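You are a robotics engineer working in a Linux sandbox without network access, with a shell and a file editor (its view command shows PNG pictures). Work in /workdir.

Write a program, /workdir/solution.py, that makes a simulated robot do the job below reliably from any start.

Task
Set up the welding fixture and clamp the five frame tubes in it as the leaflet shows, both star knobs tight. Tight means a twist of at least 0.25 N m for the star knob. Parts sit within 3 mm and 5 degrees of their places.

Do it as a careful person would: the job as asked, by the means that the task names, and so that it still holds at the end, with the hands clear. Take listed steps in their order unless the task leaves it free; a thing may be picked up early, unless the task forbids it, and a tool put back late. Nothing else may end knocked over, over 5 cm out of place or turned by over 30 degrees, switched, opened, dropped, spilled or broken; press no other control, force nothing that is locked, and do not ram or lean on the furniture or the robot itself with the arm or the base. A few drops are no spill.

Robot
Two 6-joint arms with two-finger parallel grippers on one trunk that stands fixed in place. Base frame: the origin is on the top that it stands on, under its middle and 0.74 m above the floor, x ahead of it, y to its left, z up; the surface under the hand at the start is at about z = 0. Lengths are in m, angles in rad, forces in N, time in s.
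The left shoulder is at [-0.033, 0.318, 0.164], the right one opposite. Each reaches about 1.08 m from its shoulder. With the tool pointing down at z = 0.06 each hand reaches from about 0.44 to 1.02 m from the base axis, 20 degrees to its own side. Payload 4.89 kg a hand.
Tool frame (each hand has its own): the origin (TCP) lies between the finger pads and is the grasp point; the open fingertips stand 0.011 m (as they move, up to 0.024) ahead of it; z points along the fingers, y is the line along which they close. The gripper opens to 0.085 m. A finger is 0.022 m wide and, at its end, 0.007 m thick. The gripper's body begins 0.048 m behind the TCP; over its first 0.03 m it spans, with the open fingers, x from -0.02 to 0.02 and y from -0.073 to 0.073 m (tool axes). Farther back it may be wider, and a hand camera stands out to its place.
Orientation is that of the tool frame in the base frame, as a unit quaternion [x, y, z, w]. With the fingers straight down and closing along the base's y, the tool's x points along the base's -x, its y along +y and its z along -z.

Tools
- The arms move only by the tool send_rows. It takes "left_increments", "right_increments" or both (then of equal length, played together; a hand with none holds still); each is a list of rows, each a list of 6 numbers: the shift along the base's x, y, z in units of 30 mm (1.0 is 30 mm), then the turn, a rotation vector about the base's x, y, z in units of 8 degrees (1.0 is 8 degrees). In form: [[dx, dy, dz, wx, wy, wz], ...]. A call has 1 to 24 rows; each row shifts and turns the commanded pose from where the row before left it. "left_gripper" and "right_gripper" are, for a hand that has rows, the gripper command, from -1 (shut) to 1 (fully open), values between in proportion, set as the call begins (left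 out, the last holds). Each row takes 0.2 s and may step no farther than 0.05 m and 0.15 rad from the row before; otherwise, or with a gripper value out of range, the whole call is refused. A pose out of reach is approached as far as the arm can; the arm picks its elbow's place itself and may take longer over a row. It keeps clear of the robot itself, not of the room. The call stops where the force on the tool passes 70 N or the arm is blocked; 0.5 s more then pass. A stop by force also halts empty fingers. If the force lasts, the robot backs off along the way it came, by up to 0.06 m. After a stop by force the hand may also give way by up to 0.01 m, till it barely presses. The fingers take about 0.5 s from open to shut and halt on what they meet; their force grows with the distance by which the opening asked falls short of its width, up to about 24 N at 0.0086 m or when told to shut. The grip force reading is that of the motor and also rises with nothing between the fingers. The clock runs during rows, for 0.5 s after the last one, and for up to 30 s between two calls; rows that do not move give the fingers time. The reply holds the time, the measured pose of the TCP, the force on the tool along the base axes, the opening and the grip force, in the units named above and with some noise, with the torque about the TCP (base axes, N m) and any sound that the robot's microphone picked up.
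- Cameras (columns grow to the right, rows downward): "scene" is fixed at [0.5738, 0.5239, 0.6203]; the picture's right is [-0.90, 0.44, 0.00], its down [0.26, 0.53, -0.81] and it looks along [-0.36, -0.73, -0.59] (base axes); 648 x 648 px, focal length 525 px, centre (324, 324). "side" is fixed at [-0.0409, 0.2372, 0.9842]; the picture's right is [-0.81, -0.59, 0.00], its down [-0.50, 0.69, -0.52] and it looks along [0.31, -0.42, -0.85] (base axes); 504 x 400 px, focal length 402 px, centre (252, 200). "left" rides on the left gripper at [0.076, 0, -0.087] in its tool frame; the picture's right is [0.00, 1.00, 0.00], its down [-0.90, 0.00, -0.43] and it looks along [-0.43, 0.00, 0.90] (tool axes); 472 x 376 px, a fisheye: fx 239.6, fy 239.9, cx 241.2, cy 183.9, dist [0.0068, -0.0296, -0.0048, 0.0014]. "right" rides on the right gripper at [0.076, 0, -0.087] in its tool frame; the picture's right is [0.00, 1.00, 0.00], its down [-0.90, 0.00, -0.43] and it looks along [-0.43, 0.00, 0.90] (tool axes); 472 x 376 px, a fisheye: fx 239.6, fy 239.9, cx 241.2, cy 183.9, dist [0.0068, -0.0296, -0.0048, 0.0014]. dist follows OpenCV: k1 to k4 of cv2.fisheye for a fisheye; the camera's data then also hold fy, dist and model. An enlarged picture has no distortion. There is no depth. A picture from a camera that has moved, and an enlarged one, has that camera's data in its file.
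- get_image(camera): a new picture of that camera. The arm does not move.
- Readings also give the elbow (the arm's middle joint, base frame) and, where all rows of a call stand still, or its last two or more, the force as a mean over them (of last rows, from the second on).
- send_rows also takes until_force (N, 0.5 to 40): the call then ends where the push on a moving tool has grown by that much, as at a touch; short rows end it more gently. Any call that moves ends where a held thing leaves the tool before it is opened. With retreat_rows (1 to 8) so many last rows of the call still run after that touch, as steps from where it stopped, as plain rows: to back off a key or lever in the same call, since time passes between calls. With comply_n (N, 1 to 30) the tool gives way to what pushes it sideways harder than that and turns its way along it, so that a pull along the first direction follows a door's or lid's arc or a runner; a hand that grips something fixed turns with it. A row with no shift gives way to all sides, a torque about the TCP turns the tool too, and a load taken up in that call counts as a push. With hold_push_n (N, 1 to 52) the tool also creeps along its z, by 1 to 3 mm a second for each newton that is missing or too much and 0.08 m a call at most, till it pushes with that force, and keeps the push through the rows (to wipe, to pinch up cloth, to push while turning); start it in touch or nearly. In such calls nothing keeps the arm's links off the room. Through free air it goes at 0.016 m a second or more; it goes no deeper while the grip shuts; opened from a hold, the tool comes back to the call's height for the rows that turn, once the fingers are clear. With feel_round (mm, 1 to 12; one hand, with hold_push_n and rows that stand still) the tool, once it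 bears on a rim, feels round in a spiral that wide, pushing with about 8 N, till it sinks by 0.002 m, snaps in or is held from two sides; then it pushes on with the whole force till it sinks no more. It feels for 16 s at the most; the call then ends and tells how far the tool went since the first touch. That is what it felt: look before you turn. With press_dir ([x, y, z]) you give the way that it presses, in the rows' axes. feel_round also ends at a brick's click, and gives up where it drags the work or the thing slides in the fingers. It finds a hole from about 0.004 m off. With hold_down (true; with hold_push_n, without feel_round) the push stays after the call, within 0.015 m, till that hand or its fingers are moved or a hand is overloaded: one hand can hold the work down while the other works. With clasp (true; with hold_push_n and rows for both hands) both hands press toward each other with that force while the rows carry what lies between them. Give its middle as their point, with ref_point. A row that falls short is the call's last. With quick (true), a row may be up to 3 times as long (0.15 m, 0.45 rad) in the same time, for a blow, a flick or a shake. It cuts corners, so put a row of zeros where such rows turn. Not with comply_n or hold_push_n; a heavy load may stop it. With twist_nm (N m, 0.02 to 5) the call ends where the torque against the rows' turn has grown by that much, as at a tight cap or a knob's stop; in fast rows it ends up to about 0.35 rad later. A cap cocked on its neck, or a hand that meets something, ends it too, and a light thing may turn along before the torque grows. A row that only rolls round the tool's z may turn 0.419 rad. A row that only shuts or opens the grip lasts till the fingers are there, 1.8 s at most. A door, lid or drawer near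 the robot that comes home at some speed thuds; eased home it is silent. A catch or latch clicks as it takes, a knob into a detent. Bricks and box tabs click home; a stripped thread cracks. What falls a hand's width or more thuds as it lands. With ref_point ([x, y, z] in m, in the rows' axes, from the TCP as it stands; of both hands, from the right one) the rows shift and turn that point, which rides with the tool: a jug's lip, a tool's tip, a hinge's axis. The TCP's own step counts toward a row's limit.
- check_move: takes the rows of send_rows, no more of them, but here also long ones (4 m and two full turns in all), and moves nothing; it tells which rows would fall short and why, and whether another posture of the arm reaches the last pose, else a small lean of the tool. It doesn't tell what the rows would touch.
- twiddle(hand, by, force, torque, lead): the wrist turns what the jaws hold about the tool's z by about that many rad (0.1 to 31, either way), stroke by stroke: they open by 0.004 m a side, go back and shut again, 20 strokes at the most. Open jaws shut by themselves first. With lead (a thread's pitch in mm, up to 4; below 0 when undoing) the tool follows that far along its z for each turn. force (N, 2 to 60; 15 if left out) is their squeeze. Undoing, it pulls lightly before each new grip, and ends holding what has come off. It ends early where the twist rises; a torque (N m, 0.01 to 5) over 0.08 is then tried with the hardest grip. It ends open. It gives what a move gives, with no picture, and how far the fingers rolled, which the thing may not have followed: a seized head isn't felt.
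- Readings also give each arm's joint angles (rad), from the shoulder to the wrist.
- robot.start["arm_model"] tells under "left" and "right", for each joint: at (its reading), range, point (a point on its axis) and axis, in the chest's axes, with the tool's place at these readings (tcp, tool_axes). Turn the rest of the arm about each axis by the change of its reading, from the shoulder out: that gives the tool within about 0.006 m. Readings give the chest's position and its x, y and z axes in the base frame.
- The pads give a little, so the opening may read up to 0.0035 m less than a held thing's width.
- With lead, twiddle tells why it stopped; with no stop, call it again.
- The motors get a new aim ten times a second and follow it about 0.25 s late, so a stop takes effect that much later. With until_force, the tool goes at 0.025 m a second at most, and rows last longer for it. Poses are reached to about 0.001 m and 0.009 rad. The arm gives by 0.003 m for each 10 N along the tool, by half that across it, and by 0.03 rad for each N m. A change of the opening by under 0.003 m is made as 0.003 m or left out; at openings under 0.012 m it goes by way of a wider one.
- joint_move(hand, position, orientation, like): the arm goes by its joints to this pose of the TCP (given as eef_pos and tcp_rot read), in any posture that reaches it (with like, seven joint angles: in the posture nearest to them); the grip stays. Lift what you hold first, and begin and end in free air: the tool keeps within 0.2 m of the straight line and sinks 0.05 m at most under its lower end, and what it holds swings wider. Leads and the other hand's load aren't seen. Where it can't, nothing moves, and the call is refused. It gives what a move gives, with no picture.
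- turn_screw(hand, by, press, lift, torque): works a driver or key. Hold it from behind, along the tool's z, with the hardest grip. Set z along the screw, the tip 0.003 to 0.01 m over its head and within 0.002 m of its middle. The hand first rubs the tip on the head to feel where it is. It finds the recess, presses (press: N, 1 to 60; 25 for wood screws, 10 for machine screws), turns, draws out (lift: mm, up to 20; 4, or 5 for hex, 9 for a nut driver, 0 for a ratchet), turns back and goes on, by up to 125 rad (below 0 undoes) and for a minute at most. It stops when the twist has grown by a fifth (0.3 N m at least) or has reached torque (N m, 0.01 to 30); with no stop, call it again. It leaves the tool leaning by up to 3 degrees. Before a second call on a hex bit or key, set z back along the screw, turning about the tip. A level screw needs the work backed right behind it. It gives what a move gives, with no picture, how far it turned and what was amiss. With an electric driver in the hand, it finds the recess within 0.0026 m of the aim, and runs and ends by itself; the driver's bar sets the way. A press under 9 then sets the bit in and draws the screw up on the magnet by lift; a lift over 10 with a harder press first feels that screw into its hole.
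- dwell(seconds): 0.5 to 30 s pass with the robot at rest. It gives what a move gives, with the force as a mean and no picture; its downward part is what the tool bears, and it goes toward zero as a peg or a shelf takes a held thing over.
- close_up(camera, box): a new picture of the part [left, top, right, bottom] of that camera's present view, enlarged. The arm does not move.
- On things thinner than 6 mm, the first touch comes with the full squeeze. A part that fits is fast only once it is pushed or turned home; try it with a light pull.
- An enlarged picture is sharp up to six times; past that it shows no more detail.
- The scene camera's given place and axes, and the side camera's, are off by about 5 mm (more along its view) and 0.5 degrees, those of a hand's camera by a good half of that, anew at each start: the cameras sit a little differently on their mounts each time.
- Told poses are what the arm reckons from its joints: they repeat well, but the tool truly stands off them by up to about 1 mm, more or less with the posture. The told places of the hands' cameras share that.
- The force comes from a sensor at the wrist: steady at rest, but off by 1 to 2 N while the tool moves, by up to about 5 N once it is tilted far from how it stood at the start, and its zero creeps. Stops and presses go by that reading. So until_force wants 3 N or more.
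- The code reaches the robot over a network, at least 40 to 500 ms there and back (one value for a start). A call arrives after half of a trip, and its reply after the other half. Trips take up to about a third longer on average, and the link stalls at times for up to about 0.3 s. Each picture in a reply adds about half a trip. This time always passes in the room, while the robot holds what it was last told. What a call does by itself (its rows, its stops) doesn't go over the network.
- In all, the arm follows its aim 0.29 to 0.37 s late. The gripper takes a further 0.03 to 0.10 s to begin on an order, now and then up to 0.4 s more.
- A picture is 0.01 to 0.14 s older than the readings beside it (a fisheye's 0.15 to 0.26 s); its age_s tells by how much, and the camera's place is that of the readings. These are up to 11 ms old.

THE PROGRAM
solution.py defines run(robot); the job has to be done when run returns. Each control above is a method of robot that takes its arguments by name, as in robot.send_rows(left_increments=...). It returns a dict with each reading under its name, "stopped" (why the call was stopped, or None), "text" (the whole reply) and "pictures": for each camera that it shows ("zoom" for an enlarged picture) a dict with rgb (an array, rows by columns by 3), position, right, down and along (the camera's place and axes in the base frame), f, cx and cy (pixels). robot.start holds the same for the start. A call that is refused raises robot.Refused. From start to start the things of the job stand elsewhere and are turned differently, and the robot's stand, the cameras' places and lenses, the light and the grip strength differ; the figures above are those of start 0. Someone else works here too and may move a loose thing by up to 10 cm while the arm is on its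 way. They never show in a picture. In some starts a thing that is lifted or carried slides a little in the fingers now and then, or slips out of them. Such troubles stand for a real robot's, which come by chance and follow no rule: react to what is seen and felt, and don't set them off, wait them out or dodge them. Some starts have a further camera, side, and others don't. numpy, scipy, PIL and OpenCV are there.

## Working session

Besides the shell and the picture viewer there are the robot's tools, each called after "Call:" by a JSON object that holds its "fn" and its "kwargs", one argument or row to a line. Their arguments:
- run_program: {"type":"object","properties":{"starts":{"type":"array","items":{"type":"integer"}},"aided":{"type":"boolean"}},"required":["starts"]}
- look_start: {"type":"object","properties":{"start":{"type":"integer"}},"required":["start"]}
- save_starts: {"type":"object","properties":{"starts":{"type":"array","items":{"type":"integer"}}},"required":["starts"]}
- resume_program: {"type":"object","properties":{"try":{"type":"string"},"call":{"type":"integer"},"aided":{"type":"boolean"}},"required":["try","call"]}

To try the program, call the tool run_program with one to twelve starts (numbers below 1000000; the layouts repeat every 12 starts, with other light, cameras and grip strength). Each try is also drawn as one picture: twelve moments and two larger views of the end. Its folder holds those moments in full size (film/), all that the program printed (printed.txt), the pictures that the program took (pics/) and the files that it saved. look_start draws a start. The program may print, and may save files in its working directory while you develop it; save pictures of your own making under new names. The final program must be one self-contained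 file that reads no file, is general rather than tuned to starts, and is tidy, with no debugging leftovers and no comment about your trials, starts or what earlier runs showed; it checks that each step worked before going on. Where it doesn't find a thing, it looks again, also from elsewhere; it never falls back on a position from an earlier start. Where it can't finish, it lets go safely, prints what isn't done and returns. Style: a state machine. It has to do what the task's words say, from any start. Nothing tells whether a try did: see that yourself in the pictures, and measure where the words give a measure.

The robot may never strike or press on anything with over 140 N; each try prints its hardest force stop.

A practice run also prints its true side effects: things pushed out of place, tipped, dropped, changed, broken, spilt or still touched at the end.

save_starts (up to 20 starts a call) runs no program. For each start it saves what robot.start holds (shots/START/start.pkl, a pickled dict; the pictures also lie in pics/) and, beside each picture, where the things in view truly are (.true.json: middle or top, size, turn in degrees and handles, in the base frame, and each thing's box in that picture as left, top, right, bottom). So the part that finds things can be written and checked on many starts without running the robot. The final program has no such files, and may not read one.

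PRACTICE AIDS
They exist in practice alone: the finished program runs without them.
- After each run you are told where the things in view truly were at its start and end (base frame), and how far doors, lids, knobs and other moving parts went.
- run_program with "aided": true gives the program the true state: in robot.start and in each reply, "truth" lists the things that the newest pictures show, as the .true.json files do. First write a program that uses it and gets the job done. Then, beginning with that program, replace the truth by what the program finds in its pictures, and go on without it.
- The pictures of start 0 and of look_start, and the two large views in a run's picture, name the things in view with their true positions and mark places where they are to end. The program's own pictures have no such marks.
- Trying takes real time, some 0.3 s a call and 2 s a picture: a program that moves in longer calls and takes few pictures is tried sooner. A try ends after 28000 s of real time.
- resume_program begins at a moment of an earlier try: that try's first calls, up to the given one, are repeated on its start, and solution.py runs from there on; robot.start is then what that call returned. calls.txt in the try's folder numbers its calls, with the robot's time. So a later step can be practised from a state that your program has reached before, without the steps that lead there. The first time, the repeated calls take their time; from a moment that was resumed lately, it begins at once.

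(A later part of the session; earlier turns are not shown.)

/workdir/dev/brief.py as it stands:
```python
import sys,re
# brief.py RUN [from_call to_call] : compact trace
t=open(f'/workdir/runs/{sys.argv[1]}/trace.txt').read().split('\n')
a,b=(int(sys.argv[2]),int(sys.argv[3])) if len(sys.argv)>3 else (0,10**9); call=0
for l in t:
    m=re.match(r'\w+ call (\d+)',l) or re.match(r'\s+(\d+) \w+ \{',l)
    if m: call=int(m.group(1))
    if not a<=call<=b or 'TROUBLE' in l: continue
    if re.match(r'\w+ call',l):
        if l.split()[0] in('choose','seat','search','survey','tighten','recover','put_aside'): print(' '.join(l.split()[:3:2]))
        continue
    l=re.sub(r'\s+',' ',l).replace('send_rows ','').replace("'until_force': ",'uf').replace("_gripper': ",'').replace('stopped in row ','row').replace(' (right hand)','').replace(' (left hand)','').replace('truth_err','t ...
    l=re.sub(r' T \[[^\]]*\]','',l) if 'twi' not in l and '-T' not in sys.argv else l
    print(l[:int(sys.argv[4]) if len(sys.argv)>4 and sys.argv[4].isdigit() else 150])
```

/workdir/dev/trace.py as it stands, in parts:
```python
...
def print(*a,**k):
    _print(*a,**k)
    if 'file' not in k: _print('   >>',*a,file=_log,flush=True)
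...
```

```bash
cd /workdir; cat src/40_sight.py src/50_parts.py
```

```text
# ------------------------------------------------------------------ pictures

PIXEL_MIDDLE = 0.25
GAMMA = 2.2


def told_pose(picture):
    axes = np.array([picture["right"], picture["down"], picture["along"]]).T
    return frame(picture["position"], Rotation.from_matrix(axes).as_matrix())


def above(values, level, softness):
    return special.expit((values - level) / softness).astype(np.float32)


class Camera:
    """A hand's fisheye camera, and what is learnt about it on the way."""

    def __init__(self, name, picture, tool):
        self.name = name
        self.mount = inverse(tool) @ told_pose(picture)
        self.focal, self.centre = picture["f"], np.array([picture["cx"], picture["cy"]])
        self.size = np.array(picture["rgb"].shape[1::-1])
        self.error = np.eye(4)          # the true camera in the frame of the told one
        self.grey = None                # the plate's colour as this camera shows it

    def pixels(self, tool, points):
        local = apply(inverse(tool @ self.mount), points)
        return self.centre + self.focal * unit(local[:, :2]) * angle(local, Z)[:, None]

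    def box(self, tool, points):
        """The square part of the fisheye picture that holds the points."""
        pixels = np.clip(self.pixels(tool, points), 0, self.size)
        low, high = pixels.min(0), pixels.max(0)
        side = np.clip(max(high - low), 80, 280)
        corner = np.clip((low + high - side) / 2, 0, self.size - side)
        return [int(v) for v in (*corner, *corner + side)]


class View:
    """An enlarged, undistorted picture, with the robot as it stood in it."""

    def __init__(self, picture, camera, tool, balls, arms):
        self.rgb, self.camera, self.tool = picture["rgb"], camera, tool
        self.told = told_pose(picture)
        self.focal, self.centre = picture["f"], np.array([picture["cx"], picture["cy"]])
        self.size = np.array(self.rgb.shape[1::-1])
        self.balls = np.c_[apply(tool, balls[:, :3]), balls[:, 3]]
        self.arms = Solids(arms)

    @property
    def pose(self):
        return self.told @ self.camera.error

    @cached_property
    def light(self):
        """The picture in linear light, where a blurred edge stays in its place."""
        return cv2.GaussianBlur((self.rgb.astype(np.float32) / 255) ** GAMMA, (0, 0), 0.7)

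    @property
    def logs(self):
        return np.log(cv2.GaussianBlur(self.rgb.astype(np.float32), (0, 0), 0.8) + 4)

    @cached_property
    def colours(self):
        """For each colour of a part, how much each pixel looks like it."""
        red, green, blue = (self.logs - self.camera.grey).transpose(2, 0, 1)
        a, b = (red - green) / 0.23, (green - blue) / 0.34      # the bench's wood is (1, 1)
        warmth = (a + b) / 2
        reddish, bluish = above(a - np.maximum(b, 0), 2, 0.3), above(-warmth, 0.9, 0.2)
        neutral = above(-np.abs(warmth), -0.5, 0.12)
        dark = above(-green - 0.7 * np.maximum(warmth, 0), -0.1, 0.15) * (1 - reddish) * (1 - bluish)
        layers = {"red": reddish, "blue": bluish,
                  "brass": above(b - a / 2, 1, 0.12),
                  "steel": neutral * (above(green, -0.5, 0.15) + above(green, 0.25, 0.12)) / 2,
                  "black": dark * (1 + above(-green, 0.3, 0.12)) / 2}
        return {colour: layer.astype(np.float16) for colour, layer in layers.items()}

    @cached_property
    def ridges(self):
        """For eight directions, how clearly (0 to 1) an edge runs across it at or next to each pixel."""
        right, down = np.gradient(np.log(cv2.GaussianBlur(self.rgb.astype(np.float32), (0, 0), 1.2) + 12), axis=(1, 0))
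        changes = (length(right * float(np.cos(t)) + down * float(np.sin(t))) for t in np.arange(8) * np.pi / 8)
        return np.array([cv2.dilate(c / (c + 0.04), np.ones((3, 3))) for c in changes], np.float16)

    def sharpness(self, points, normals):
        """How clearly an edge runs across each normal at the points."""
        pixels = np.clip(np.rint(self.project(points) - PIXEL_MIDDLE), 0, self.size - 1).astype(int)
        ways = np.rint(np.arctan2(normals[:, 1], normals[:, 0]) * 8 / np.pi).astype(int) % 8
        return self.ridges[ways, pixels[..., 1], pixels[..., 0]].astype(float)

    def shows(self, solids, colour, pixels):
        """At which pixels the first of the solids in the line of sight has that colour."""
        rays = unit(np.c_[(pixels - self.centre) / self.focal, np.ones(len(pixels))]) @ self.pose[:3, :3].T
        ranges = solids.of_colour(colour).first_hit(self.pose[:3, 3], rays)
        shown = np.isfinite(ranges)
        if shown.any():
            shown[shown] = ranges[shown] < solids.first_hit(self.pose[:3, 3], rays[shown]) + 1e-6
        return shown

    def project(self, points, pose=None):
        local = apply(inverse(self.pose if pose is None else pose), points)
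        return self.centre + self.focal * local[..., :2] / np.maximum(local[..., 2:], 1e-3)

    def scale(self, points):
        """Pixels per metre at the points."""
        return self.focal / np.maximum(apply(inverse(self.pose), points)[..., 2], 1e-3)

    def sees(self, points, solids, border=3):
        """Which points lie in the picture and are not hidden."""
        pixels, eye = self.project(points), self.pose[:3, 3]
        seen = np.all((pixels > border) & (pixels < self.size - 1 - border), axis=1)
        rays = points[seen] - eye
        free = np.min([solids.first_hit(eye, unit(rays)), self.arms.first_hit(eye, unit(rays)),
                       first_ball_hit(eye, unit(rays), self.balls)], axis=0)
        seen[seen] = free > length(rays) - 0.003
        return seen

    def sample(self, layer, pixels):
        """A layer of the picture at a two-dimensional array of pixels."""
        maps = (pixels - PIXEL_MIDDLE).astype(np.float32)
        return cv2.remap(np.asarray(layer, np.float32), maps, None, cv2.INTER_LINEAR, borderMode=cv2.BORDER_REPLICATE)

    def edges(self, points, normals, reach, inside):
        """Find an outline near where it is expected.

        It is sought along each point's outward normal in the picture, as a sharp change of
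        colour at which the layer `inside` falls off. Returns its pixels and their weights.
        """
        pixels = self.project(points)
        spans = np.maximum(reach * self.scale(points), 2.5)
        steps = np.linspace(-1.5, 1.5, 49)
        lines = pixels[:, None] + (spans[:, None] * steps)[..., None] * normals[:, None]
        beside = normals[:, None, ::-1] * (1.5, -1.5)
        colour = sum(self.sample(self.light, lines + k * beside) for k in (-1, 0, 1)) / 3
        change = length(ndimage.gaussian_filter1d(colour, 1.0, axis=1, order=1))
        fall = -ndimage.gaussian_filter1d(self.sample(inside, lines), 4.0, axis=1, order=1) * 10
        merit = np.sqrt(change) * (0.1 + np.clip(fall, 0, 1)) * np.exp(-steps ** 2 / 2) * (np.abs(steps) <= 1)
        peaks = (change >= np.roll(change, 1, 1)) & (change >= np.roll(change, -1, 1))
        best = np.argmax(merit * peaks, axis=1).clip(1, len(steps) - 2)
        rows = np.arange(len(points))
        before, peak, after = (change[rows, best + k] for k in (-1, 0, 1))
        fraction = np.clip((after - before) / np.maximum(4 * peak - 2 * before - 2 * after, 1e-9), -0.5, 0.5)
        offsets = spans * np.interp(best + fraction, np.arange(len(steps)), steps)
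        contrast = peak / (spans * (steps[1] - steps[0])) / (colour[rows, best].mean(1) + 0.005)
        weights = np.clip(contrast / 0.08, 0, 1) * np.clip(0.3 + fall[rows, best], 0, 1) * peaks[rows, best]
        return pixels + offsets[:, None] * normals, weights


class Chart:
    """A grid over part of the bench, on which pictures are laid flat."""

    PITCH = 0.002

    def __init__(self, low, high, plate=None):
        xs, ys = (np.arange(a, b, self.PITCH) for a, b in zip(low, high))
        self.xy = np.stack(np.meshgrid(xs, ys, indexing="ij"), axis=-1)
        self.shape = self.xy.shape[:2]
        self.ground = np.zeros(self.shape) if plate is None else ground(plate, self.xy)

    def points(self, height):
        return np.dstack([self.xy, self.ground + height])

    def lay(self, view, layer, height):
        return view.sample(layer, view.project(self.points(height)))

    def _where(self, test, height):
        """The cells whose points pass a test, worked out on a coarser grid."""
        coarse = self.points(height)[::3, ::3]
        passed = ndimage.binary_erosion(test(coarse.reshape(-1, 3)).reshape(coarse.shape[:2]), border_value=1)
        return passed.repeat(3, 0).repeat(3, 1)[:self.shape[0], :self.shape[1]]

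    def seen(self, view, solids, height):
        return self._where(lambda points: view.sees(points, solids), height)

    def clear_of(self, view, solids, colour, height):
        """The cells that have nothing of a colour behind them."""
        return self._where(lambda points: ~view.shows(solids, colour, view.project(points)), height)

    def grain(self, view, height):
        """How clearly edges run through the cells, by the cosine and sine of twice their normal's angle."""
        a, b = np.gradient(self.lay(view, view.logs, height), axis=(0, 1))
        return np.sum([a * a - b * b, 2 * a * b], axis=-1) / np.sum(a * a + b * b + 0.03 ** 2, axis=-1)

    def relief(self, solids):
        """How high the solids reach over each cell."""
        points = self.points(0).reshape(-1, 3)
        eye = points.mean(0) + 200 * Z
        rays = unit(points - eye)
        return np.maximum(eye[2] + solids.first_hit(eye, rays) * rays[:, 2], 0).reshape(self.shape)

    def covers(self, point):
        return np.all((point[:2] > self.xy[0, 0] + 0.04) & (point[:2] < self.xy[-1, -1] - 0.04))

    def cells(self, points):
        cells = np.rint((points[..., :2] - self.xy[0, 0]) / self.PITCH).astype(int)
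        return tuple(np.moveaxis(np.clip(cells, 0, np.subtract(self.shape, 1)), -1, 0))

    @classmethod
    def stencil(cls, radius):
        """Offsets of the cells round a middle cell."""
        span = np.arange(-int(radius / cls.PITCH), int(radius / cls.PITCH) + 1) * cls.PITCH
        return np.stack(np.meshgrid(span, span, indexing="ij"), axis=-1)


def correlate(layer, stencil):
    return cv2.filter2D(layer, -1, stencil.astype(np.float32), borderType=cv2.BORDER_CONSTANT)


# ------------------------------------------------------------------ finding the plate


def find_plate(view):
    """The pose that fits the plate's grid of holes best, and the share of holes seen there."""
    below = view.pose[:2, 3]
    chart = Chart(below - 0.5, below + 0.5)
    light = chart.lay(view, view.logs[..., 2], PLATE_TOP)
    spots = ndimage.grey_closing(cv2.GaussianBlur(light, (0, 0), 1.5), 13) - cv2.GaussianBlur(light, (0, 0), 1.5)
    spots = cv2.GaussianBlur(np.clip(spots / 0.4, 0, 1), (0, 0), 1) * chart.seen(view, Solids([]), PLATE_TOP)
    offsets = Chart.stencil(0.24)
    best = (0, None)
    for yaw in np.radians(np.arange(-30, 31, 1.5)):
        stencil = np.zeros(offsets.shape[:2])
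        for marks, sign in ((HOLES, 1), (BETWEEN_HOLES, -1)):
            cells = np.rint((apply(turn(Z * yaw), marks)[:, :2] - offsets[0, 0]) / Chart.PITCH).astype(int)
            stencil[cells[:, 0], cells[:, 1]] = sign / len(marks)
        score = correlate(spots, stencil)
        if score.max() > best[0]:
            best = score.max(), turn(Z * yaw, (*chart.xy.reshape(-1, 2)[score.argmax()], PLATE_TOP))
    return best[1], best[0]


def rims(view, pose, middles, radius, count=16):
    """Points on level circles in a frame, and their outward normals in the picture."""
    t = np.arange(count) * 2 * np.pi / count
    spokes = np.c_[np.cos(t), np.sin(t), 0 * t]
    points = (np.reshape(middles, (-1, 1, 3)) + radius * spokes).reshape(-1, 3)
    ahead = points + 1e-4 * np.tile(np.cross(Z, spokes), (len(points) // count, 1))
    tangents = unit(view.project(apply(pose, ahead)) - view.project(apply(pose, points)))
    return points, tangents[:, ::-1] * (-1, 1)


def nudged(pose, x):
    return pose @ turn(x[3:6], x[:3])


def calibrate(camera, views, plate, solids):
    """Fit the camera's mount and the plate's pose to the rims of the holes.

    Sets the camera's error and grey. Returns the plate's pose and the typical misfit.
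    """
    for reach in (0.007, 0.005, 0.003, 0.0015, 0.001):
        found = []
        for view in views:
            points, normals = rims(view, plate, HOLES, HOLE_RADIUS)
            seen = view.sees(apply(plate, points), solids, border=12)
            if seen.any():
                points, normals = points[seen], normals[seen]
                pixels, weights = view.edges(apply(plate, points), normals, reach, -view.logs[..., 2])
                found.append((view, points, normals, pixels, weights / view.scale(apply(plate, points))))

        def misfit(x):
            rows = [weights * np.sum(normals * (view.project(apply(nudged(plate, x[6:]), points),
                                                             nudged(view.pose, x)) - pixels), axis=1)
                    for view, points, normals, pixels, weights in found]
            mount, lie = difference(np.eye(4), nudged(camera.error, x)), nudged(plate, x[6:])
            return 1000 * np.concatenate([*rows, mount[0] * 0.1, mount[1] * 0.02, lie[2, :2] * 0.05,
                                          [(lie[2, 3] - PLATE_TOP) * 0.1]])

        fit = optimize.least_squares(misfit, np.zeros(12), loss="soft_l1", f_scale=250 * reach, x_scale=0.001)
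        camera.error, plate = nudged(camera.error, fit.x), nudged(plate, fit.x[6:])
    bare = apply(plate, BETWEEN_HOLES)
    camera.grey = np.median(np.vstack(
        [view.sample(view.logs, view.project(bare)[None])[0, view.sees(bare, solids)] for view in views]), axis=0)
    return plate, np.median(np.abs(fit.fun)) / 1000


# ------------------------------------------------------------------ finding the parts

FOUND = 0.35                    # the least score of an outline that counts as a part
# How far a pose may be off: three shifts and three turns.
LYING = np.array([0.02, 0.02, 0, 0, 0, 0.5])
NEARLY_LYING = np.array([0.02, 0.02, 0.002, 0.02, 0.02, 0.5])
TUMBLED = np.array([0.02, 0.02, 0.005, 0.1, 0.1, 0.5])
ANYHOW = np.array([0.02, 0.02, 0.02, 0.3, 0.3, 0.5])


def outline(view, kind, pose, whole):
    """Points of a part, in its frame, that make its outline in a view, and their normals."""
    pieces, scale = [], view.scale(apply(pose, kind.middle))
    spacing = np.clip(8 / scale, 0.002, 0.004)
    for corners in kind.hulls if whole else kind.coloured(pose[2, :3]):
        pixels = view.project(apply(pose, corners))
        order = cv2.convexHull(pixels.astype(np.float32), returnPoints=False).ravel()
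        sides = np.roll(pixels[order], -1, axis=0) - pixels[order]
        pieces.append((corners[order], pixels[order], unit(sides)[:, ::-1] * (1, -1)))
    all_points, all_normals = [], []
    for corners, pixels, normals in pieces:
        sides = np.roll(corners, -1, axis=0) - corners
        spans = np.minimum(length(sides), length(np.roll(pixels, -1, axis=0) - pixels) / scale)
        ends = np.cumsum(spans)
        stations = np.arange(spacing / 2, ends[-1], spacing)
        k = np.searchsorted(ends, stations)
        points = corners[k] + sides[k] * (1 - (ends[k] - stations) / spans[k])[:, None]
        outside = view.project(apply(pose, points)) + normals[k] * 0.001 * scale
        free = np.all([np.max(outside @ n.T - np.sum(p * n, axis=1), axis=1) > 0 for _, p, n in pieces], axis=0)
        all_points.append(points[free])
        all_normals.append(normals[k][free])
    if kind.bore and abs(pose[2, 2]) > 0.7:
        side = np.sign(pose[2, 2])
        points, normals = rims(view, pose, Z * side * kind.body[0].half[2], kind.bore)
        all_points.append(points)
        all_normals.append(-side * normals)
    return np.vstack(all_points), np.vstack(all_normals)


def visible_outline(view, kind, pose, solids, whole=False):
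    points, normals = outline(view, kind, pose, whole)
    pegs = [peg.moved(pose) for peg in kind.pegs]
    seen = view.sees(apply(pose, points), Solids(solids.prisms + pegs) if pegs else solids, border=6)
    return points[seen], normals[seen]


def showing(views, kind, pose):
    """The views that may hold something of a part."""
    middle = apply(pose, kind.middle)
    return [view for view in views if np.all(
        np.abs(view.project(middle) - view.size / 2) < view.size / 2 + kind.size * view.scale(middle))]


def score(kind, pose, views, solids):
    """How well the part's colour ends at its outline: on the whole, and on its worst side.

    Before things of the same colour, an edge in the picture has to do instead.
    """
    steps, sides, agreement = [], [], []
    for view in views:
        for point, normal, shown in kind.marks:
            point = apply(pose, point[None])
            if angle(pose[:3, :3] @ normal, view.pose[:3, 3] - point[0]) < 0.8 and view.sees(point, solids)[0]:
                agreement.append(1 - abs(view.sample(view.colours[kind.colour], view.project(point)[None])[0, 0] - shown))
        points, normals = visible_outline(view, kind, pose, solids)
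        if len(points):
            points = apply(pose, points)
            across = normals * np.maximum(0.0025 * view.scale(points), 2)[:, None]
            pixels = view.project(points)
            inner, outer = view.sample(view.colours[kind.colour], np.array([pixels - across, pixels + across]))
            step = inner - outer
            doubtful = view.shows(solids, kind.colour, pixels - across) | view.shows(solids, kind.colour, pixels + across)
            if doubtful.any():
                step = np.where(doubtful, inner * np.clip(2 * view.sharpness(points, normals) - 0.7, 0, 1), step)
            steps.append(step)
            way = normals @ view.pose[:2, :2].T
            sides.append(np.floor(np.arctan2(way[:, 1], way[:, 0]) * 4 / np.pi))
    if sum(map(len, steps)) < 12:
        return 0.0
    steps, sides = np.concatenate(steps), np.concatenate(sides)
    worst = min(steps[sides == k].mean() for k in set(sides) if np.sum(sides == k) > 1)
    return float(2 * steps.mean() + worst) / 3 * min(1, 0.5 + 0.7 * np.mean(agreement or [1]))


def fit(kind, pose, views, solids, play, reaches=(0.007, 0.004, 0.002, 0.0012), axes=np.eye(3)):
    """The pose near a given one that best fits the part's outline in the views.

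    The play tells how far the given pose may be off, along and about the axes.
    """
    middle, x = apply(pose, kind.middle), np.zeros(6)

    def posed(x):
        return shifted(turn_about(middle, axes @ (x * play)[3:]) @ pose, axes @ (x * play)[:3])

    for reach in reaches:
        found, now = [], posed(x)
        for view in views:
            points, normals = visible_outline(view, kind, now, solids)
            if len(points):
                pixels, weights = view.edges(apply(now, points), normals, reach, view.colours[kind.colour])
                noise = np.hypot(0.5, reach / 4 * view.scale(apply(now, points)))
                found.append((view, points, normals, pixels, weights, noise))

        def misfit(x):
            rows, moved = [x], posed(x)
            for view, points, normals, pixels, weights, noise in found:
                off = np.sum(normals * (view.project(apply(moved, points)) - pixels), axis=1) / noise
                rows.append(0.5 * weights * off / (1 + off ** 2) ** 0.3)
            return np.concatenate(rows)

        x = optimize.least_squares(misfit, x, method="lm", ftol=1e-3).x
    return posed(x)


def slide(kind, pose, view, downs):
    """Where a part now sits that had this pose in the fingers; None if it has not moved.

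    It can only have slid down, in one of these directions of the tool's frame, and turned
    between the pads. Its silhouette is tried on the picture's edges for all such moves,
    and a move has to earn its place by a clearly better match.
    """
    axes, pinch = view.tool[:3, :3], apply(view.tool, 0.012 * Z)
    ways = unit(np.linspace(*downs, 1 + int(angle(*downs) / 0.3))[::-1] * (1, 0, 1)) @ axes.T
    falls, drifts, ways = (np.array(column) for column in zip(*itertools.product(
        np.arange(26) / 1000, np.linspace(-1, 1, 7), ways)))
    levers = np.cross(apply(pose, kind.middle) - pinch, ways) @ axes[:, 1]
    best = -np.inf, None
    for pitch in np.radians(np.arange(-60, 61, 2)):
        turned = turn_about(pinch, pitch * axes[:, 1]) @ pose
        points, normals = visible_outline(view, kind, turned, Solids([]), whole=True)
        shifts = falls[:, None] * ways + drifts[:, None] * np.cross(axes[:, 1], ways) * (0.001 + 0.012 * abs(pitch))
        moved = (falls > 0.0015) | (pitch != 0)
        doubt = 0.07 * moved + 3 * falls + 0.02 * np.abs(drifts)
        doubt += abs(pitch) * np.where(levers * np.sign(pitch) > 0.006, 0.15, 0.6)
        if len(points) > 12:
            merit = view.sharpness(apply(turned, points) + shifts[:, None], normals).mean(1) - doubt
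            k = np.argmax(merit)
            if merit[k] > best[0]:
                best = merit[k], shifted(turned, shifts[k]) if falls[k] > 0.0025 or abs(pitch) > 0.1 else None
    return best[1]


def footprints(kind, rest, yaw):
    """Stencils of the part seen from above, of a band round it, and of the grain of its outline."""
    pose = kind.resting(rest, yaw, 0, 0, 0)
    offsets = Chart.stencil(kind.size + 0.014)
    inside = np.zeros(offsets.shape[:2], np.uint8)
    for corners in kind.hulls:
        cells = (apply(pose, corners)[:, 1::-1] - offsets[0, 0]) / Chart.PITCH
        cv2.fillConvexPoly(inside, cv2.convexHull(np.int32(cells * 16)), 1, shift=4)
    distance = ndimage.distance_transform_edt(inside == 0) * Chart.PITCH
    core, band = ndimage.binary_erosion(inside), (distance > 0.002) & (distance < 0.009)
    a, b = np.gradient(ndimage.gaussian_filter(inside.astype(float), 0.6))
    return core / core.sum(), band / band.sum(), np.array([a * a - b * b, 2 * a * b]) / np.sum(a * a + b * b)


def proposals(kind, rest, views, chart, solids, lift=0.0, by_edges=False):
    """Poses at which the views, laid flat at the part's height, show its shape in its colour.

    Before things of the same colour only its edges can give it away.
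    """
    height = lift + np.mean([apply(rest, c)[:, 2].mean() + 0.002 for c in kind.coloured(rest[2, :3])])
    sums, weights = np.zeros((4, *chart.shape), np.float32), np.zeros((2, *chart.shape), np.float32)
    for view in views:
        seen = chart.seen(view, solids, height)
        masks = np.array([seen & chart.clear_of(view, solids, kind.colour, height), seen])
        sums[:2] += masks * chart.lay(view, view.colours[kind.colour], height)
        weights += masks
        if by_edges and seen.any():
            sums[2:] += seen * chart.grain(view, height)
    telling, colour, *grain = sums / np.maximum(weights, 1)[[0, 1, 1, 1]]
    upright = abs(rest[2, 2]) > 0.99
    period = kind.period if upright or kind in TUBES else 2 * np.pi
    yaws = np.arange(0, period + 1e-6, min(0.008 / kind.size, 0.25))
    best, best_yaw = np.zeros((2, *chart.shape))
    for yaw in yaws:
        core, band, rim = footprints(kind, rest, yaw)
        match = correlate((telling + colour) / 2 if by_edges else telling, core - band)
        if by_edges:
            match += correlate(colour, core) * sum(map(correlate, grain, rim))
        best_yaw[match > best] = yaw
        best = np.maximum(best, match)
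    peaks = np.argwhere((best == ndimage.maximum_filter(best, 9)) & (best > 0.2))
    peaks = sorted(map(tuple, peaks), key=lambda cell: -best[cell])
    return [kind.resting(rest, best_yaw[cell], *chart.xy[cell], chart.ground[cell]) for cell in peaks]


def overlaps(part, solids):
    """Whether a part lies well inside other things."""
    core = part.kind.middle + 0.6 * (part.kind.skin - part.kind.middle)
    return np.mean(solids.distance(apply(part.pose, core)) < 0) > 0.15


def refined(kind, pose, views, solids):
    """The part near a pose. It keeps that pose's height and tilt unless the views speak against them."""
    pose = fit(kind, pose, views, solids, LYING)
    parts = [Part(kind, pose, score(kind, pose, views, solids))]
    if len(views) > 1 and 0.1 < parts[0].score < 0.65:
        pose = fit(kind, pose, views, solids, ANYHOW)
        if apply(pose, kind.corners)[:, 2].min() > -0.0025:
            parts.append(Part(kind, pose, score(kind, pose, views, solids) - 0.12))
    return max(parts, key=lambda part: part.score)


def lying(kind, count, views, chart, plate, things):
    """Possible parts of a kind that lie on the bench or the rack as they usually do."""
    solids, found = Solids(things), []

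    def possible(pose):
        above_bench = apply(pose, kind.corners)[:, 2].min() > -0.006
        return above_bench and over(BENCH, plate, pose[:3, 3]) and not overlaps(Part(kind, pose), solids)

    for rest in kind.rests[:kind.usual] + [UPRIGHT] * (kind in PLUGS):
        poses = proposals(kind, rest, views, chart, solids)
        poses = itertools.islice(filter(possible, poses), 2 * count + 2)
        found += [refined(kind, pose, showing(views, kind, pose), solids) for pose in poses]
    return found


def settled(kind, pose, chart, relief):
    """The pose in which a part, let down at this one, comes to rest on a relief."""
    weight = apply(pose, kind.bulk.mean(0))
    points, tilt = apply(pose, kind.bulk) - weight, np.zeros(3)
    steps = np.array(list(itertools.product((0, -1, 1, -3, 3), (0, -1, 1, -3, 3), [0])))
    for size in [0.03] * 10 + [0.01] * 3:
        tilts = tilt + size * steps
        tilted = points @ Rotation.from_rotvec(tilts).as_matrix().transpose(0, 2, 1)
        heights = np.max(relief[chart.cells(weight + tilted)] - tilted[..., 2], axis=1)
        best = np.argmin(heights + 0.002 * length(tilts))
        tilt = tilts[best]
    return shifted(turn_about(weight, tilt) @ pose, Z * (heights[best] - weight[2]))


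def tumbled(kind, count, views, chart, plate, things):
    """Possible parts of a kind that lie any way up, also across or on top of other things."""
    solids, starts, found = Solids(things), [], []
    relief = chart.relief(solids)
    reliefs = relief, ndimage.grey_erosion(relief, 5)
    for rest, lift in itertools.product(kind.rests, (0, 0.016, 0.032)):
        for pose, heights in itertools.product(proposals(kind, rest, views, chart, solids, lift, True)[:count + 2], reliefs):
            start = settled(kind, pose, chart, heights)
            new = all(np.abs(apply(start, kind.skin) - apply(other, kind.skin)).max() > 0.005 for other in starts)
            if new and over(BENCH, plate, start[:3, 3]) and start[2, 3] < 0.15:
                starts.append(start)
    for start in starts:
        near = showing(views, kind, start)
        pose = fit(kind, start, near, solids, TUMBLED)
        points = apply(pose, kind.bulk)
        gap = min(solids.distance(points).min(), points[:, 2].min())
        found.append(Part(kind, pose, score(kind, pose, near, solids) - 0.05 - 40 * max(abs(gap) - 0.003, 0)))
    return found


def best_of(found, count, things):
    """Up to so many of the best candidates, each with room of its own."""
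    parts = []
    for part in sorted(found, key=lambda part: -part.score):
        taken = Solids(things + [p for other in parts for p in other.prisms()])
        if part.score > FOUND and len(parts) < count and not overlaps(part, taken):
            parts.append(part)
    return parts


def find_parts(kind, count, views, chart, plate, things, guesses, sure):
    """Up to so many parts of a kind. The search goes on until all have a score that is sure."""
    found = [refined(kind, pose, showing(views, kind, pose), Solids(things)) for pose in guesses]
    for search in (lying, tumbled):
        found += search(kind, count, views, chart, plate, things)
        parts = best_of(found, count, things)
        if len(parts) == count and parts[-1].score > sure:
            break
    return parts
```

```bash
cd /workdir; for s in 24 27; do echo == $s; cat runs/017_start$s/printed.txt; grep -n "^tighten" runs/017_start$s/trace.txt; done; ls runs/017_start24/film
```

```text
== 24
inspect: the stop pin does not lie as it did
inspect: the clamp bar does not lie as it did
tighten: the knob does not sit on its washer
tighten: the knob does not sit on its washer
tighten: the knob does not sit on its washer
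tighten: the knob does not sit on its washer
tighten: the knob does not sit on its washer
tighten: the knob does not sit on its washer
tighten: the knob does not sit on its washer
tighten: the knob does not sit on its washer
tighten: the knob does not sit on its washer
Not done: step 9, star knob 1 of 2
real 3087s cpu 261s troubles 11 mem 259
527:tighten call 612 clock 1155.8
547:tighten call 642 clock 1356.3
583:tighten call 677 clock 1459.3
605:tighten call 711 clock 1680.5
621:tighten call 734 clock 1755.0
637:tighten call 757 clock 1826.8
653:tighten call 782 clock 1903.8
669:tighten call 805 clock 1978.2
689:tighten call 887 clock 2168.4
705:tighten call 910 clock 2223.3
== 27
inspect: the corner block does not lie as it did
inspect: the corner block does not lie as it did
grasp: the long tube is not in the fingers
grasp: the short tube is not in the fingers
carry: the left arm did not get where it was sent (stopped in row 6 (left hand): the held thing left the tool; the commanded pose is now the measured one)
tighten: the knob does not sit on its washer
tighten: the knob does not sit on its washer
tighten: the knob does not sit on its washer
tighten: the knob does not sit on its washer
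tighten: the knob does not sit on its washer
tighten: the knob does not sit on its washer
Not done: step 9, star knob 1 of 2; step 9, star knob 2 of 2
real 2950s cpu 212s troubles 11 mem 262
615:tighten call 755 clock 1598.8
635:tighten call 785 clock 1806.3
651:tighten call 808 clock 1885.2
667:tighten call 831 clock 1956.7
683:tighten call 854 clock 2029.2
699:tighten call 877 clock 2100.0
00_0s.png
01_50s.png
02_102s.png
03_217s.png
04_335s.png
05_523s.png
06_765s.png
07_945s.png
08_1166s.png
09_1539s.png
10_1927s.png
11_2276s.png
```

```bash
cd /workdir; python dev/brief.py 017_start24 585 760 260 -T; echo; python dev/brief.py 017_start27 735 800 260 -T
```

```text
 585 {right1.0} [0.4052 -0.4149 0.1359] F [0. 0.2 -0.9] T [-.02 .01 .01] w .0847 
 verify v104 thick washer score 0.78/.00 at [0.406 -0.415 .078] te [0.9 0.4 -1.1] tilt 0
choose 588
 plan right star knob [0.428 -0.785 .022] -> step 9, star knob 2 of 2 cost 0.6 tilt 0/0
 inspect v105 star knob score 0.85/0.69 at [0.428 -0.785 .022] 
 plan right star knob [0.428 -0.785 .022] -> step 9, star knob 2 of 2 cost 0.6 tilt 0/0
 592 {right0.53} [0.4952 -0.7568 0.1432] F [0.2 0.7 -0.1] T [-.09 .05 .07] w .0648 
 approach v106 star knob score 0.94/0.69 at [0.428 -0.785 .022] 
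 597 {uf6} [0.4283 -0.7842 .065] F [0.1 0. -0.2] T [0. .02 .03] w .0648 
 598 {uf5} [0.4286 -0.7845 .037] F [0.2 -0.4 -0.3] T [.06 .03 .02] w .0648 
 599 {right-1.0} [0.4286 -0.7845 .0371] F [0.4 -0.3 -0.3] T [.03 .05 .01] w .0415 
 600 {uf25} [0.4285 -0.7844 0.1019] F [-0.1 -0.1 -1.7] T [0. .01 -.01] w .0415 
 held v107 
seat 603
 604 {uf10} [0.4058 -0.2643 0.1554] F [0.1 -0.1 -0.8] T [.01 .03 -.01] w .0415 
 605 {uf8} [0.4058 -0.2644 0.1375] F [-0.2 -0.1 -1.1] T [.01 -.01 .01] w .0415 
 606 {uf4} [0.4046 -0.2645 0.1292] F [-0.3 -0.2 0.2] T [-.03 .08 .01] w .0415 row10: TOUCH
 607 {hold_push_n: 7, press_dir: [0, 0, -1]} [0.4056 -0.2647 0.1287] F [-2.5 -0.6 5.1] T [0. .09 .06] w .0415 
 608 {hold_push_n: 7, press_dir: [0, 0, -1]} [0.4047 -0.265 0.1278] F [-4. -1.8 4.4] T [-.03 0.12 .05] w .0415 
 610 {uf5} [0.4047 -0.265 0.1278] F [-0.4 0.1 -0.3] T [-.07 .04 .03] w .0415 row5: TOUCH
 611 {right0.53} [0.4058 -0.2644 0.1277] F [0.5 0.3 -0.4] T [-.04 .09 .02] w .0655 
 612 {uf15} [0.4054 -0.2645 0.1636] F [-0.1 0. -0.5] T [-.01 -.01 0.] w .0655 
choose 612
tighten 612
 613 {right0.93} [0.4055 -0.2645 0.1636] F [-0.2 -0.2 -0.8] T [.03 -.02 0.] w .0828 
 616 {uf6} [0.4066 -0.2642 0.115] F [0. -0.2 -0.3] T [.04 0. .01] w .0828 
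 617 twiddle {hand: right, by: 20, force: 20, torque: 0.45, lead: 1.5} [0.4051 -0.2647 0.1113] F [0.3 -0.2 -0.8] T [.04 .05 .01] w .0689 fingers rolled: 18.326 strokes: 7
 618 {right0.65} [0.4051 -0.2647 0.1113] F [0.3 -0.2 -0.8] T [.03 .05 .01] w .0689 
 620 twiddle {hand: right, by: 20, force: 20, torque: 0.45, lead: 1.5} [0.4052 -0.265 0.1137] F [0.6 0.1 -0.5] T [-.02 0.1 .02] w .0677 fingers rolled: 14.172 strokes: 7 stopped: the twist at the wrist rose to the torque asked for
 621 {right0.65} [0.4052 -0.265 0.1137] F [0.5 -0.1 -0.6] T [0. .08 .03] w .0703 
 623 twiddle {hand: right, by: 20, force: 20, torque: 0.45, lead: 1.5} [0.4056 -0.2649 0.1157] F [0. 0.4 -0.8] T [-.07 0. .01] w .0677 fingers rolled: 0.122 strokes: 2 stopped: the twist at the wrist rose to the torque asked for
 624 {uf15} [0.4052 -0.2649 0.1558] F [0.1 0.2 -0.7] T [-.02 .04 0.] w .0677 
 625 {right-0.53} [0.4052 -0.2649 0.1557] F [0.2 0.1 -0.8] T [-.01 .03 0.] w .0199 
 626 {uf4} [0.4053 -0.2649 0.1371] F [0.2 0.2 0.4] T [-.05 .02 .04] w .0199 row11: TOUCH
 >> tighten: the knob does not sit on its washer
recover 626
 628 {uf25} [0.4052 -0.2649 0.157] F [0.3 0. -0.9] T [.02 .08 .01] w .0199 
search 629
 630 {right1.0} [0.4052 -0.265 0.1569] F [0.1 0. -1.] T [.01 .04 .01] w .0852 
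 stock v108-111 22s gone []
 found star knob 0.66 [0.405 -0.265 0.105] up [0. 0. 1.] ADOPTED
choose 642
tighten 642
 643 {right0.93} [0.3652 -0.2793 0.2708] F [-0.1 -0.1 -1.] T [.03 -.08 -.04] w .0823 
 645 {uf6} [0.4059 -0.2646 0.1148] F [-0.3 0.1 -0.4] T [-.01 -.04 .01] w .0823 
 646 twiddle {hand: right, by: 20, force: 20, torque: 0.45, lead: 1.5} [0.4061 -0.2649 0.1148] F [0.1 0. -0.8] T [.02 .03 .02] w .0691 fingers rolled: .0 strokes: 2 stopped: the twist at the wrist rose to the torque asked for
 647 {uf15} [0.4058 -0.2648 0.1547] F [-0.3 -0.1 -0.7] T [0. -.03 0.] w .0691 
 648 {right-0.53} [0.4059 -0.2648 0.1547] F [-0.1 0.2 -0.8] T [-.04 0. .01] w .0199 
 649 {uf4} [0.406 -0.2647 0.1369] F [0.2 0.4 0.5] T [-.05 .04 .02] w .0199 row12: TOUCH
 650 {uf25} [0.4058 -0.2647 0.1762] F [0. 0.2 -1.2] T [-.03 .01 .01] w .0199 
choose 650
 plan right star knob [0.652 -0.75 .022] -> step 9, star knob 1 of 2 cost 0.7 tilt 0/0
 651 {right1.0} [0.4059 -0.2647 0.1763] F [0. -0.2 -1.1] T [.04 .01 0.] w .0852 
 inspect v112 star knob score 0.97/0.80 at [0.653 -0.75 .022] 
 plan right star knob [0.653 -0.75 .022] -> step 9, star knob 1 of 2 cost 0.5 tilt 0/0
 657 {right0.53} [0.6483 -0.7214 0.16] F [-0.3 -0.4 -0.4] T [.04 -.06 -.01] w .0653 
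 approach v113 star knob score 0.77/0.80 at [0.652 -0.749 .022] 
 662 {uf6} [0.6524 -0.7494 .0651] F [-0.2 0. -0.4] T [-.01 -.02 .02] w .0653 
 663 {uf5} [0.6526 -0.7496 .0372] F [0.3 0.4 -0.2] T [-.07 .06 .01] w .0653 
 664 {right-1.0} [0.6527 -0.7497 .0373] F [-0.2 0.2 -0.3] T [-.03 -.02 .02] w .0415 
 665 {uf25} [0.6524 -0.7493 0.102] F [0.1 0.1 -1.2] T [0. .02 0.] w .0415 
 held v114 
seat 668
 669 {uf10} [0.4049 -0.4142 0.1558] F [0.1 0. -0.9] T [0. .01 .01] w .0415 
 670 {uf8} [0.4058 -0.4141 0.1384] F [0.2 0.1 -0.5] T [-.02 .04 .01] w .0415 
 671 {uf4} [0.4048 -0.4144 0.1294] F [-0.5 0.2 -0.3] T [-.04 .07 .03] w .0415 row12: TOUCH
 672 {hold_push_n: 7, press_dir: [0, 0, -1]} [0.4055 -0.4151 0.1289] F [-1.3 -2.4 4.4] T [-.01 .05 .05] w .0415 
 673 {hold_push_n: 7, press_dir: [0, 0, -1]} [0.4049 -0.4147 0.1281] F [-5.2 -5. 5.9] T [0.16 -.03 0.] w .0415 
 675 {uf5} [0.4048 -0.4147 0.1281] F [-0.7 -0.2 0.1] T [-.05 -.05 .02] w .0415 row4: TOUCH
 676 {right0.53} [0.406 -0.4142 0.1281] F [-0.1 0. -0.2] T [0. -.01 .01] w .0655 
 677 {uf15} [0.4052 -0.4135 0.1641] F [-0.2 0. -1.] T [-.01 -.01 .01] w .0655 
choose 677
tighten 677
 678 {right0.93} [0.4053 -0.4135 0.1641] F [-0.2 -0.2 -1.1] T [.02 -.02 0.] w .0828 
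 681 {uf6} [0.4063 -0.415 0.1157] F [0.1 0.2 -0.3] T [-.03 .02 .01] w .0828 
 682 twiddle {hand: right, by: 20, force: 20, torque: 0.45, lead: 1.5} [0.4057 -0.4146 0.1119] F [0. -0.1 -0.7] T [0. .02 .01] w .0631 fingers rolled: 18.675 strokes: 7
 683 {right0.65} [0.4057 -0.4146 0.1118] F [-0.4 -0.1 -0.7] T [0. -.04 .02] w .0703 
 686 twiddle {hand: right, by: 20, force: 20, torque: 0.45, lead: 1.5} [0.405 -0.4149 0.1117] F [0.1 0.1 -0.7] T [-.04 .03 .02] w .0667 fingers rolled: 14.067 strokes: 7 stopped: the twist at the wrist rose to the torque asked for
 687 {right0.65} [0.405 -0.4149 0.1117] F [0. 0.2 -0.5] T [-.05 .02 .02] w .0708 
 689 twiddle {hand: right, by: 20, force: 20, torque: 0.45, lead: 1.5} [0.4052 -0.4149 0.1151] F [-0.2 -0.1 -0.8] T [0. 0. -.01] w .0696 fingers rolled: 0.698 strokes: 2 stopped: the twist at the wrist rose to the torque asked for
 690 {right0.65} [0.4052 -0.4149 0.1151] F [0. 0.2 -0.5] T [-.02 .01 -.01] w .0696 
 692 twiddle {hand: right, by: 20, force: 20, torque: 0.45, lead: 1.5} [0.4062 -0.4147 0.1147] F [0.1 0.2 -1.2] T [-.02 .01 .01] w .0696 fingers rolled: .0 strokes: 2 stopped: the twist at the wrist rose to the torque asked for
 693 {uf15} [0.406 -0.4149 0.1545] F [-0.2 0.7 -1.] T [-.08 -.01 0.] w .0696 
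 694 {right-0.53} [0.406 -0.4149 0.1544] F [-0.2 0.2 -0.9] T [-.02 -.02 .01] w .0199 
 695 {uf4} [0.4059 -0.4147 0.1371] F [0.1 -0.2 0.5] T [.02 .01 0.] w .0199 row12: TOUCH
 >> tighten: the knob does not sit on its washer
recover 695
 697 {uf25} [0.4058 -0.4146 0.157] F [-0.1 0.2 -0.7] T [-.03 0. -.01] w .0199 
search 698
 699 {right1.0} [0.4059 -0.4146 0.1569] F [-0.2 0.2 -0.8] T [-.04 -.02 -.01] w .0847 
 stock v115-118 19s gone []
 found star knob 0.67 [0.405 -0.415 0.105] up [0. 0. 1.] ADOPTED
choose 711
tighten 711
 712 {right0.93} [0.3979 -0.4535 0.2716] F [-0.6 0.2 -0.5] T [-.05 -.09 -.06] w .0821 
 714 {uf6} [0.4052 -0.4145 0.1151] F [-0.2 0. -0.5] T [.01 -.03 .01] w .0821 
 715 twiddle {hand: right, by: 20, force: 20, torque: 0.45, lead: 1.5} [0.405 -0.4146 0.1149] F [-0.1 0.1 -0.6] T [-.03 -.01 .01] w .0643 fingers rolled: .0 strokes: 2 stopped: the twist at the wrist rose to the torque asked for
 716 {uf15} [0.4047 -0.4143 0.1546] F [0. 0. -0.8] T [0. 0. 0.] w .0643 
 717 {right-0.53} [0.4047 -0.4143 0.1545] F [-0.2 0.1 -0.9] T [-.02 -.02 0.] w .0199 
 718 {uf4} [0.4047 -0.4144 0.1373] F [0.4 -0.2 0.3] T [-.01 .02 0.] w .0199 row12: TOUCH
 >> tighten: the knob does not sit on its washer
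recover 718
 720 {uf25} [0.4048 -0.4144 0.1574] F [0. 0.3 -0.8] T [-.04 .01 .01] w .0199 
search 721
 722 {right1.0} [0.4048 -0.4144 0.1572] F [-0.3 0.3 -0.9] T [-.05 -.04 0.] w .0847 
 stock v119-122 21s gone []
 found star knob 0.59 [0.405 -0.415 0.105] up [0. 0. 1.] ADOPTED
choose 734
tighten 734
 735 {right0.93} [0.4315 -0.5211 0.2431] F [-0.6 0. -0.2] T [-.03 -.07 -.03] w .0821 
 737 {uf6} [0.406 -0.4146 0.1147] F [-0.1 0. -0.4] T [-.01 -.02 .04] w .0821 
 738 twiddle {hand: right, by: 20, force: 20, torque: 0.45, lead: 1.5} [0.4055 -0.415 0.1145] F [-0.2 0. -0.9] T [-.02 -.01 .01] w .0643 fingers rolled: .0 strokes: 2 stopped: the twist at the wrist rose to the torque asked for
 739 {uf15} [0.4052 -0.4148 0.1548] F [0.1 -0.2 -1.1] T [.02 .02 0.] w .0643 
 740 {right-0.53} [0.4052 -0.4149 0.1548] F [0.1 0. -1.] T [-.02 .01 .01] w .0197 
 741 {uf4} [0.4051 -0.4151 0.1372] F [0.4 -0.1 0.1] T [-.01 .03 .02] w .0197 row11: TOUCH
 >> tighten: the knob does not sit on its washer
recover 741
 743 {uf25} [0.4055 -0.4151 0.1574] F [0.1 0.2 -1.4] T [-.02 .01 .02] w .0197 
search 744
 745 {right1.0} [0.4055 -0.4151 0.1572] F [0.4 0. -1.3] T [-.01 .05 .03] w .0852 
 stock v123-126 20s gone []
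 found star knob 0.68 [0.405 -0.415 0.105] up [0. 0. 1.] ADOPTED
choose 757
tighten 757
 758 {right0.93} [0.4582 -0.354 0.2584] F [0.4 0.4 -1.1] T [-.09 0.13 .09] w .0823 

 739 {uf6} [0.143 -0.2801 .0655] F [0.2 0.6 0.1] T [-.09 .02 .03] w .0653 
 740 {uf5} [0.1427 -0.2802 .0375] F [0.1 0.4 0.] T [-.05 .01 .03] w .0653 
 741 {left-1.0} [0.1427 -0.2803 .0376] F [0.4 0. 0.2] T [.02 .04 .03] w .0415 
 742 {uf25} [0.1424 -0.28 0.1026] F [-0.2 0.1 -1.4] T [-.02 -.02 0.] w .0415 
 held v126 
seat 746
 747 {uf10} [0.4058 -0.1161 0.1562] F [-0.2 0.3 -1.4] T [-.06 -.04 .01] w .0415 
 748 {uf8} [0.406 -0.1162 0.1392] F [-0.2 0.1 -0.8] T [-.02 -.03 .03] w .0415 
 749 {uf4} [0.4057 -0.1161 0.1301] F [0.1 0.5 0.4] T [-.07 -.02 .02] w .0415 row11: TOUCH
 750 {hold_push_n: 7, press_dir: [0, 0, -1]} [0.4061 -0.116 0.1285] F [1.6 1.6 4.1] T [-.06 .03 .07] w .0415 
 751 {hold_push_n: 7, press_dir: [0, 0, -1]} [0.4041 -0.1144 0.1282] F [-2.8 6.7 5.9] T [-0.19 0.41 .07] w .0415 
 753 {uf5} [0.4041 -0.1145 0.1281] F [-0.6 4.3 1.2] T [-.05 .06 .03] w .0415 row4: TOUCH
 754 {left0.53} [0.4041 -0.1144 0.1281] F [0.3 0.1 -0.2] T [-.02 .04 .02] w .0656 
 755 {uf15} [0.4048 -0.1164 0.1644] F [0. 0.3 -0.8] T [-.05 0. .02] w .0656 
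choose 755
tighten 755
 756 {left0.93} [0.4047 -0.1164 0.1643] F [0. 0.8 -0.7] T [-0.11 0. .02] w .0823 
 759 {uf6} [0.4055 -0.1164 0.1152] F [0. 0.6 -0.3] T [-.09 0. .03] w .0823 
 760 twiddle {hand: left, by: 20, force: 20, torque: 0.45, lead: 1.5} [0.4052 -0.1151 0.1128] F [0.1 0.1 -0.5] T [-.04 .01 .02] w .0677 fingers rolled: 18.326 strokes: 7
 761 {left0.65} [0.4052 -0.1151 0.1128] F [0. 0.4 -0.3] T [-.07 0. .03] w .0707 
 763 twiddle {hand: left, by: 20, force: 20, torque: 0.45, lead: 1.5} [0.4057 -0.1155 0.1126] F [0. 0.5 -0.4] T [-.07 -.01 0.] w .0673 fingers rolled: 15.551 strokes: 8 stopped: the twist at the wrist rose to the torque asked for
 764 {left0.65} [0.4057 -0.1155 0.1126] F [0. 0.6 -0.7] T [-.08 -.01 .02] w .07 
 766 twiddle {hand: left, by: 20, force: 20, torque: 0.45, lead: 1.5} [0.4061 -0.1162 0.1165] F [-0.1 0.2 -0.1] T [-.04 -.02 .01] w .0626 fingers rolled: 0.122 strokes: 2 stopped: the twist at the wrist rose to the torque asked for
 767 {uf15} [0.4057 -0.1159 0.1563] F [-0.2 0.7 -0.6] T [-0.1 -.05 .01] w .0626 
 768 {left-0.53} [0.4057 -0.1159 0.1562] F [-0.5 0.5 -0.7] T [-.09 -.08 .01] w .0197 
 769 {uf4} [0.4059 -0.1164 0.1377] F [-0.4 0.4 0.7] T [-.06 -.05 .02] w .0197 row12: TOUCH
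 >> tighten: the knob does not sit on its washer
recover 769
 772 {uf25} [0.4056 -0.1162 0.1574] F [0.1 0.3 -0.7] T [-.06 .01 0.] w .0197 
search 772
 773 {left1.0} [0.4057 -0.1163 0.1572] F [0.1 0. -1.1] T [0. .01 .01] w .0847 
 stock v127-130 22s gone []
 found star knob 0.60 [0.405 -0.116 0.105] up [0. 0. 1.] ADOPTED
choose 785
tighten 785
 786 {left0.93} [0.4428 -.0997 0.2719] F [-0.5 0. -0.1] T [-.03 -.09 .03] w .0819 
 788 {uf6} [0.4055 -0.1164 0.1158] F [-0.2 0.7 0.1] T [-0.1 -.03 .02] w .0819 
 789 twiddle {hand: left, by: 20, force: 20, torque: 0.45, lead: 1.5} [0.4058 -0.1165 0.1163] F [0. 0.8 -0.5] T [-0.12 0. .04] w .0663 fingers rolled: 0.14 strokes: 2 stopped: the twist at the wrist rose to the torque asked for
 790 {uf15} [0.4056 -0.1161 0.1563] F [-0.1 0.3 -0.1] T [-.04 -.02 .01] w .0663 
 791 {left-0.53} [0.4056 -0.1161 0.1562] F [0. 0.5 -0.4] T [-.06 0. 0.] w .0197 
 792 {uf4} [0.4058 -0.1164 0.1378] F [-0.1 0.2 0.5] T [-.05 -.03 .03] w .0197 row12: TOUCH
 >> tighten: the knob does not sit on its washer
recover 792
 795 {uf25} [0.4054 -0.116 0.1578] F [-0.1 0.3 -0.7] T [-.06 -.02 .01] w .0197 
search 795
 796 {left1.0} [0.4054 -0.116 0.1575] F [-0.4 0.2 -0.6] T [-.04 -.06 .01] w .0847 
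 stock v131-134 18s gone []
 found star knob 0.66 [0.405 -0.116 0.105] up [0. 0. 1.] ADOPTED
```

```bash
cd /workdir; for s in 24 25 26 27 28 29 30 31 33 34 35; do echo "== $s"; python dev/brief.py 017_start$s 0 9999 200 | grep -A1 -- "-0.53}" | grep uf4 | head -3| cut -c1-90;  python dev/brief.py 017_start$s 0 9999 200 | grep "rolled" | sed 's/.*rolled: \([-0-9.]*\).*/\1/' | head -7 | tr '\n' ' '; echo; done; python -c "
import numpy as np
print(np.sqrt(0.057**2-(0.02/2-0.0065)**2)-0.033)"
```

```text
== 24
 626 {uf4} [0.4053 -0.2649 0.1371] F [0.2 0.2 0.4] w .0199 row11: TOUCH
 649 {uf4} [0.406 -0.2647 0.1369] F [0.2 0.4 0.5] w .0199 row12: TOUCH
 695 {uf4} [0.4059 -0.4147 0.1371] F [0.1 -0.2 0.5] w .0199 row12: TOUCH
18.326 14.172 0.122 .0 18.675 14.067 0.698 
== 25
 724 {uf4} [0.404 -0.3652 0.1369] F [1.4 -0.5 0.2] w .0201 hardest press of base, trunk or
 765 {uf4} [0.4042 -0.5144 0.137] F [1.2 -1.4 0.3] w .0205 hardest press of base, trunk or

== 26
 639 {uf4} [0.4039 -0.1654 0.1364] F [-0.4 0.1 0.5] w .0196 row13: TOUCH
 679 {uf4} [0.404 -.016 0.1362] F [-1. 0.1 1.2] w .02 row12: TOUCH
18.85 13.526 .0 18.5 13.98 .0 
== 27
 769 {uf4} [0.4059 -0.1164 0.1377] F [-0.4 0.4 0.7] w .0197 row12: TOUCH
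 792 {uf4} [0.4058 -0.1164 0.1378] F [-0.1 0.2 0.5] w .0197 row12: TOUCH
 815 {uf4} [0.4059 -0.1164 0.1379] F [0.4 0.4 0.5] w .0204 row11: TOUCH
18.326 15.551 0.122 0.14 0.105 0.14 0.14 
== 28
 635 {uf4} [0.4048 -0.4646 0.1373] F [-0.6 -0.2 0.4] w .0196 row12: TOUCH
 675 {uf4} [0.4048 -0.6143 0.1373] F [-1.9 0.1 0.] w .0204 row12: TOUCH
18.151 14.067 .017 18.5 13.963 .0 
== 29
 670 {uf4} [0.4053 -0.2147 0.1371] F [-0.2 -0.5 1.3] w .0201 row12: TOUCH
 711 {uf4} [0.4054 -.0642 0.1369] F [0.1 0. 1.] w .0204 row12: TOUCH
18.151 14.032 0.14 18.675 13.666 0.209 
== 30
 656 {uf4} [0.4051 -0.365 0.137] F [0.9 1.1 0.5] w .02 row12: TOUCH
 695 {uf4} [0.4049 -0.5144 0.1371] F [0.8 1.5 0.7] w .0204 row12: TOUCH
18.5 13.928 .0 18.151 14.05 .0 
== 31
 686 {uf4} [0.405 -0.4647 0.137] F [0.4 -0.4 0.6] w .0195 row12: TOUCH
 726 {uf4} [0.4051 -0.6146 0.1369] F [0.1 -0.3 0.6] w .0195 row13: TOUCH
18.151 14.067 .0 18.5 13.806 0.157 
== 33
 581 {uf4} [0.4052 -0.6149 0.1373] F [-1.2 -0.8 0.9] w .0207 row12: TOUCH
 645 {uf4} [0.4055 -0.4651 0.1372] F [-0.3 -1.3 0.3] w .0204 row12: TOUCH
18.5 13.928 .0 18.151 14.015 .0 
== 34
 693 {uf4} [0.4055 -0.365 0.1368] F [1.2 0.2 0.7] w .0196 row11: TOUCH
 732 {uf4} [0.4047 -0.5142 0.1368] F [1.3 1. 0.4] w .02 row12: TOUCH
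18.5 13.945 .0 18.151 14.032 .0 
== 35
 652 {uf4} [0.405 -0.1155 0.1368] F [0.8 1.2 1.8] w .0204 row13: TOUCH
 692 {uf4} [0.405 .0347 0.1367] F [0.9 1. 1.] w .0201 row12: TOUCH
18.675 14.12 .0 18.5 14.382 .0 
0.023892442380337303
```

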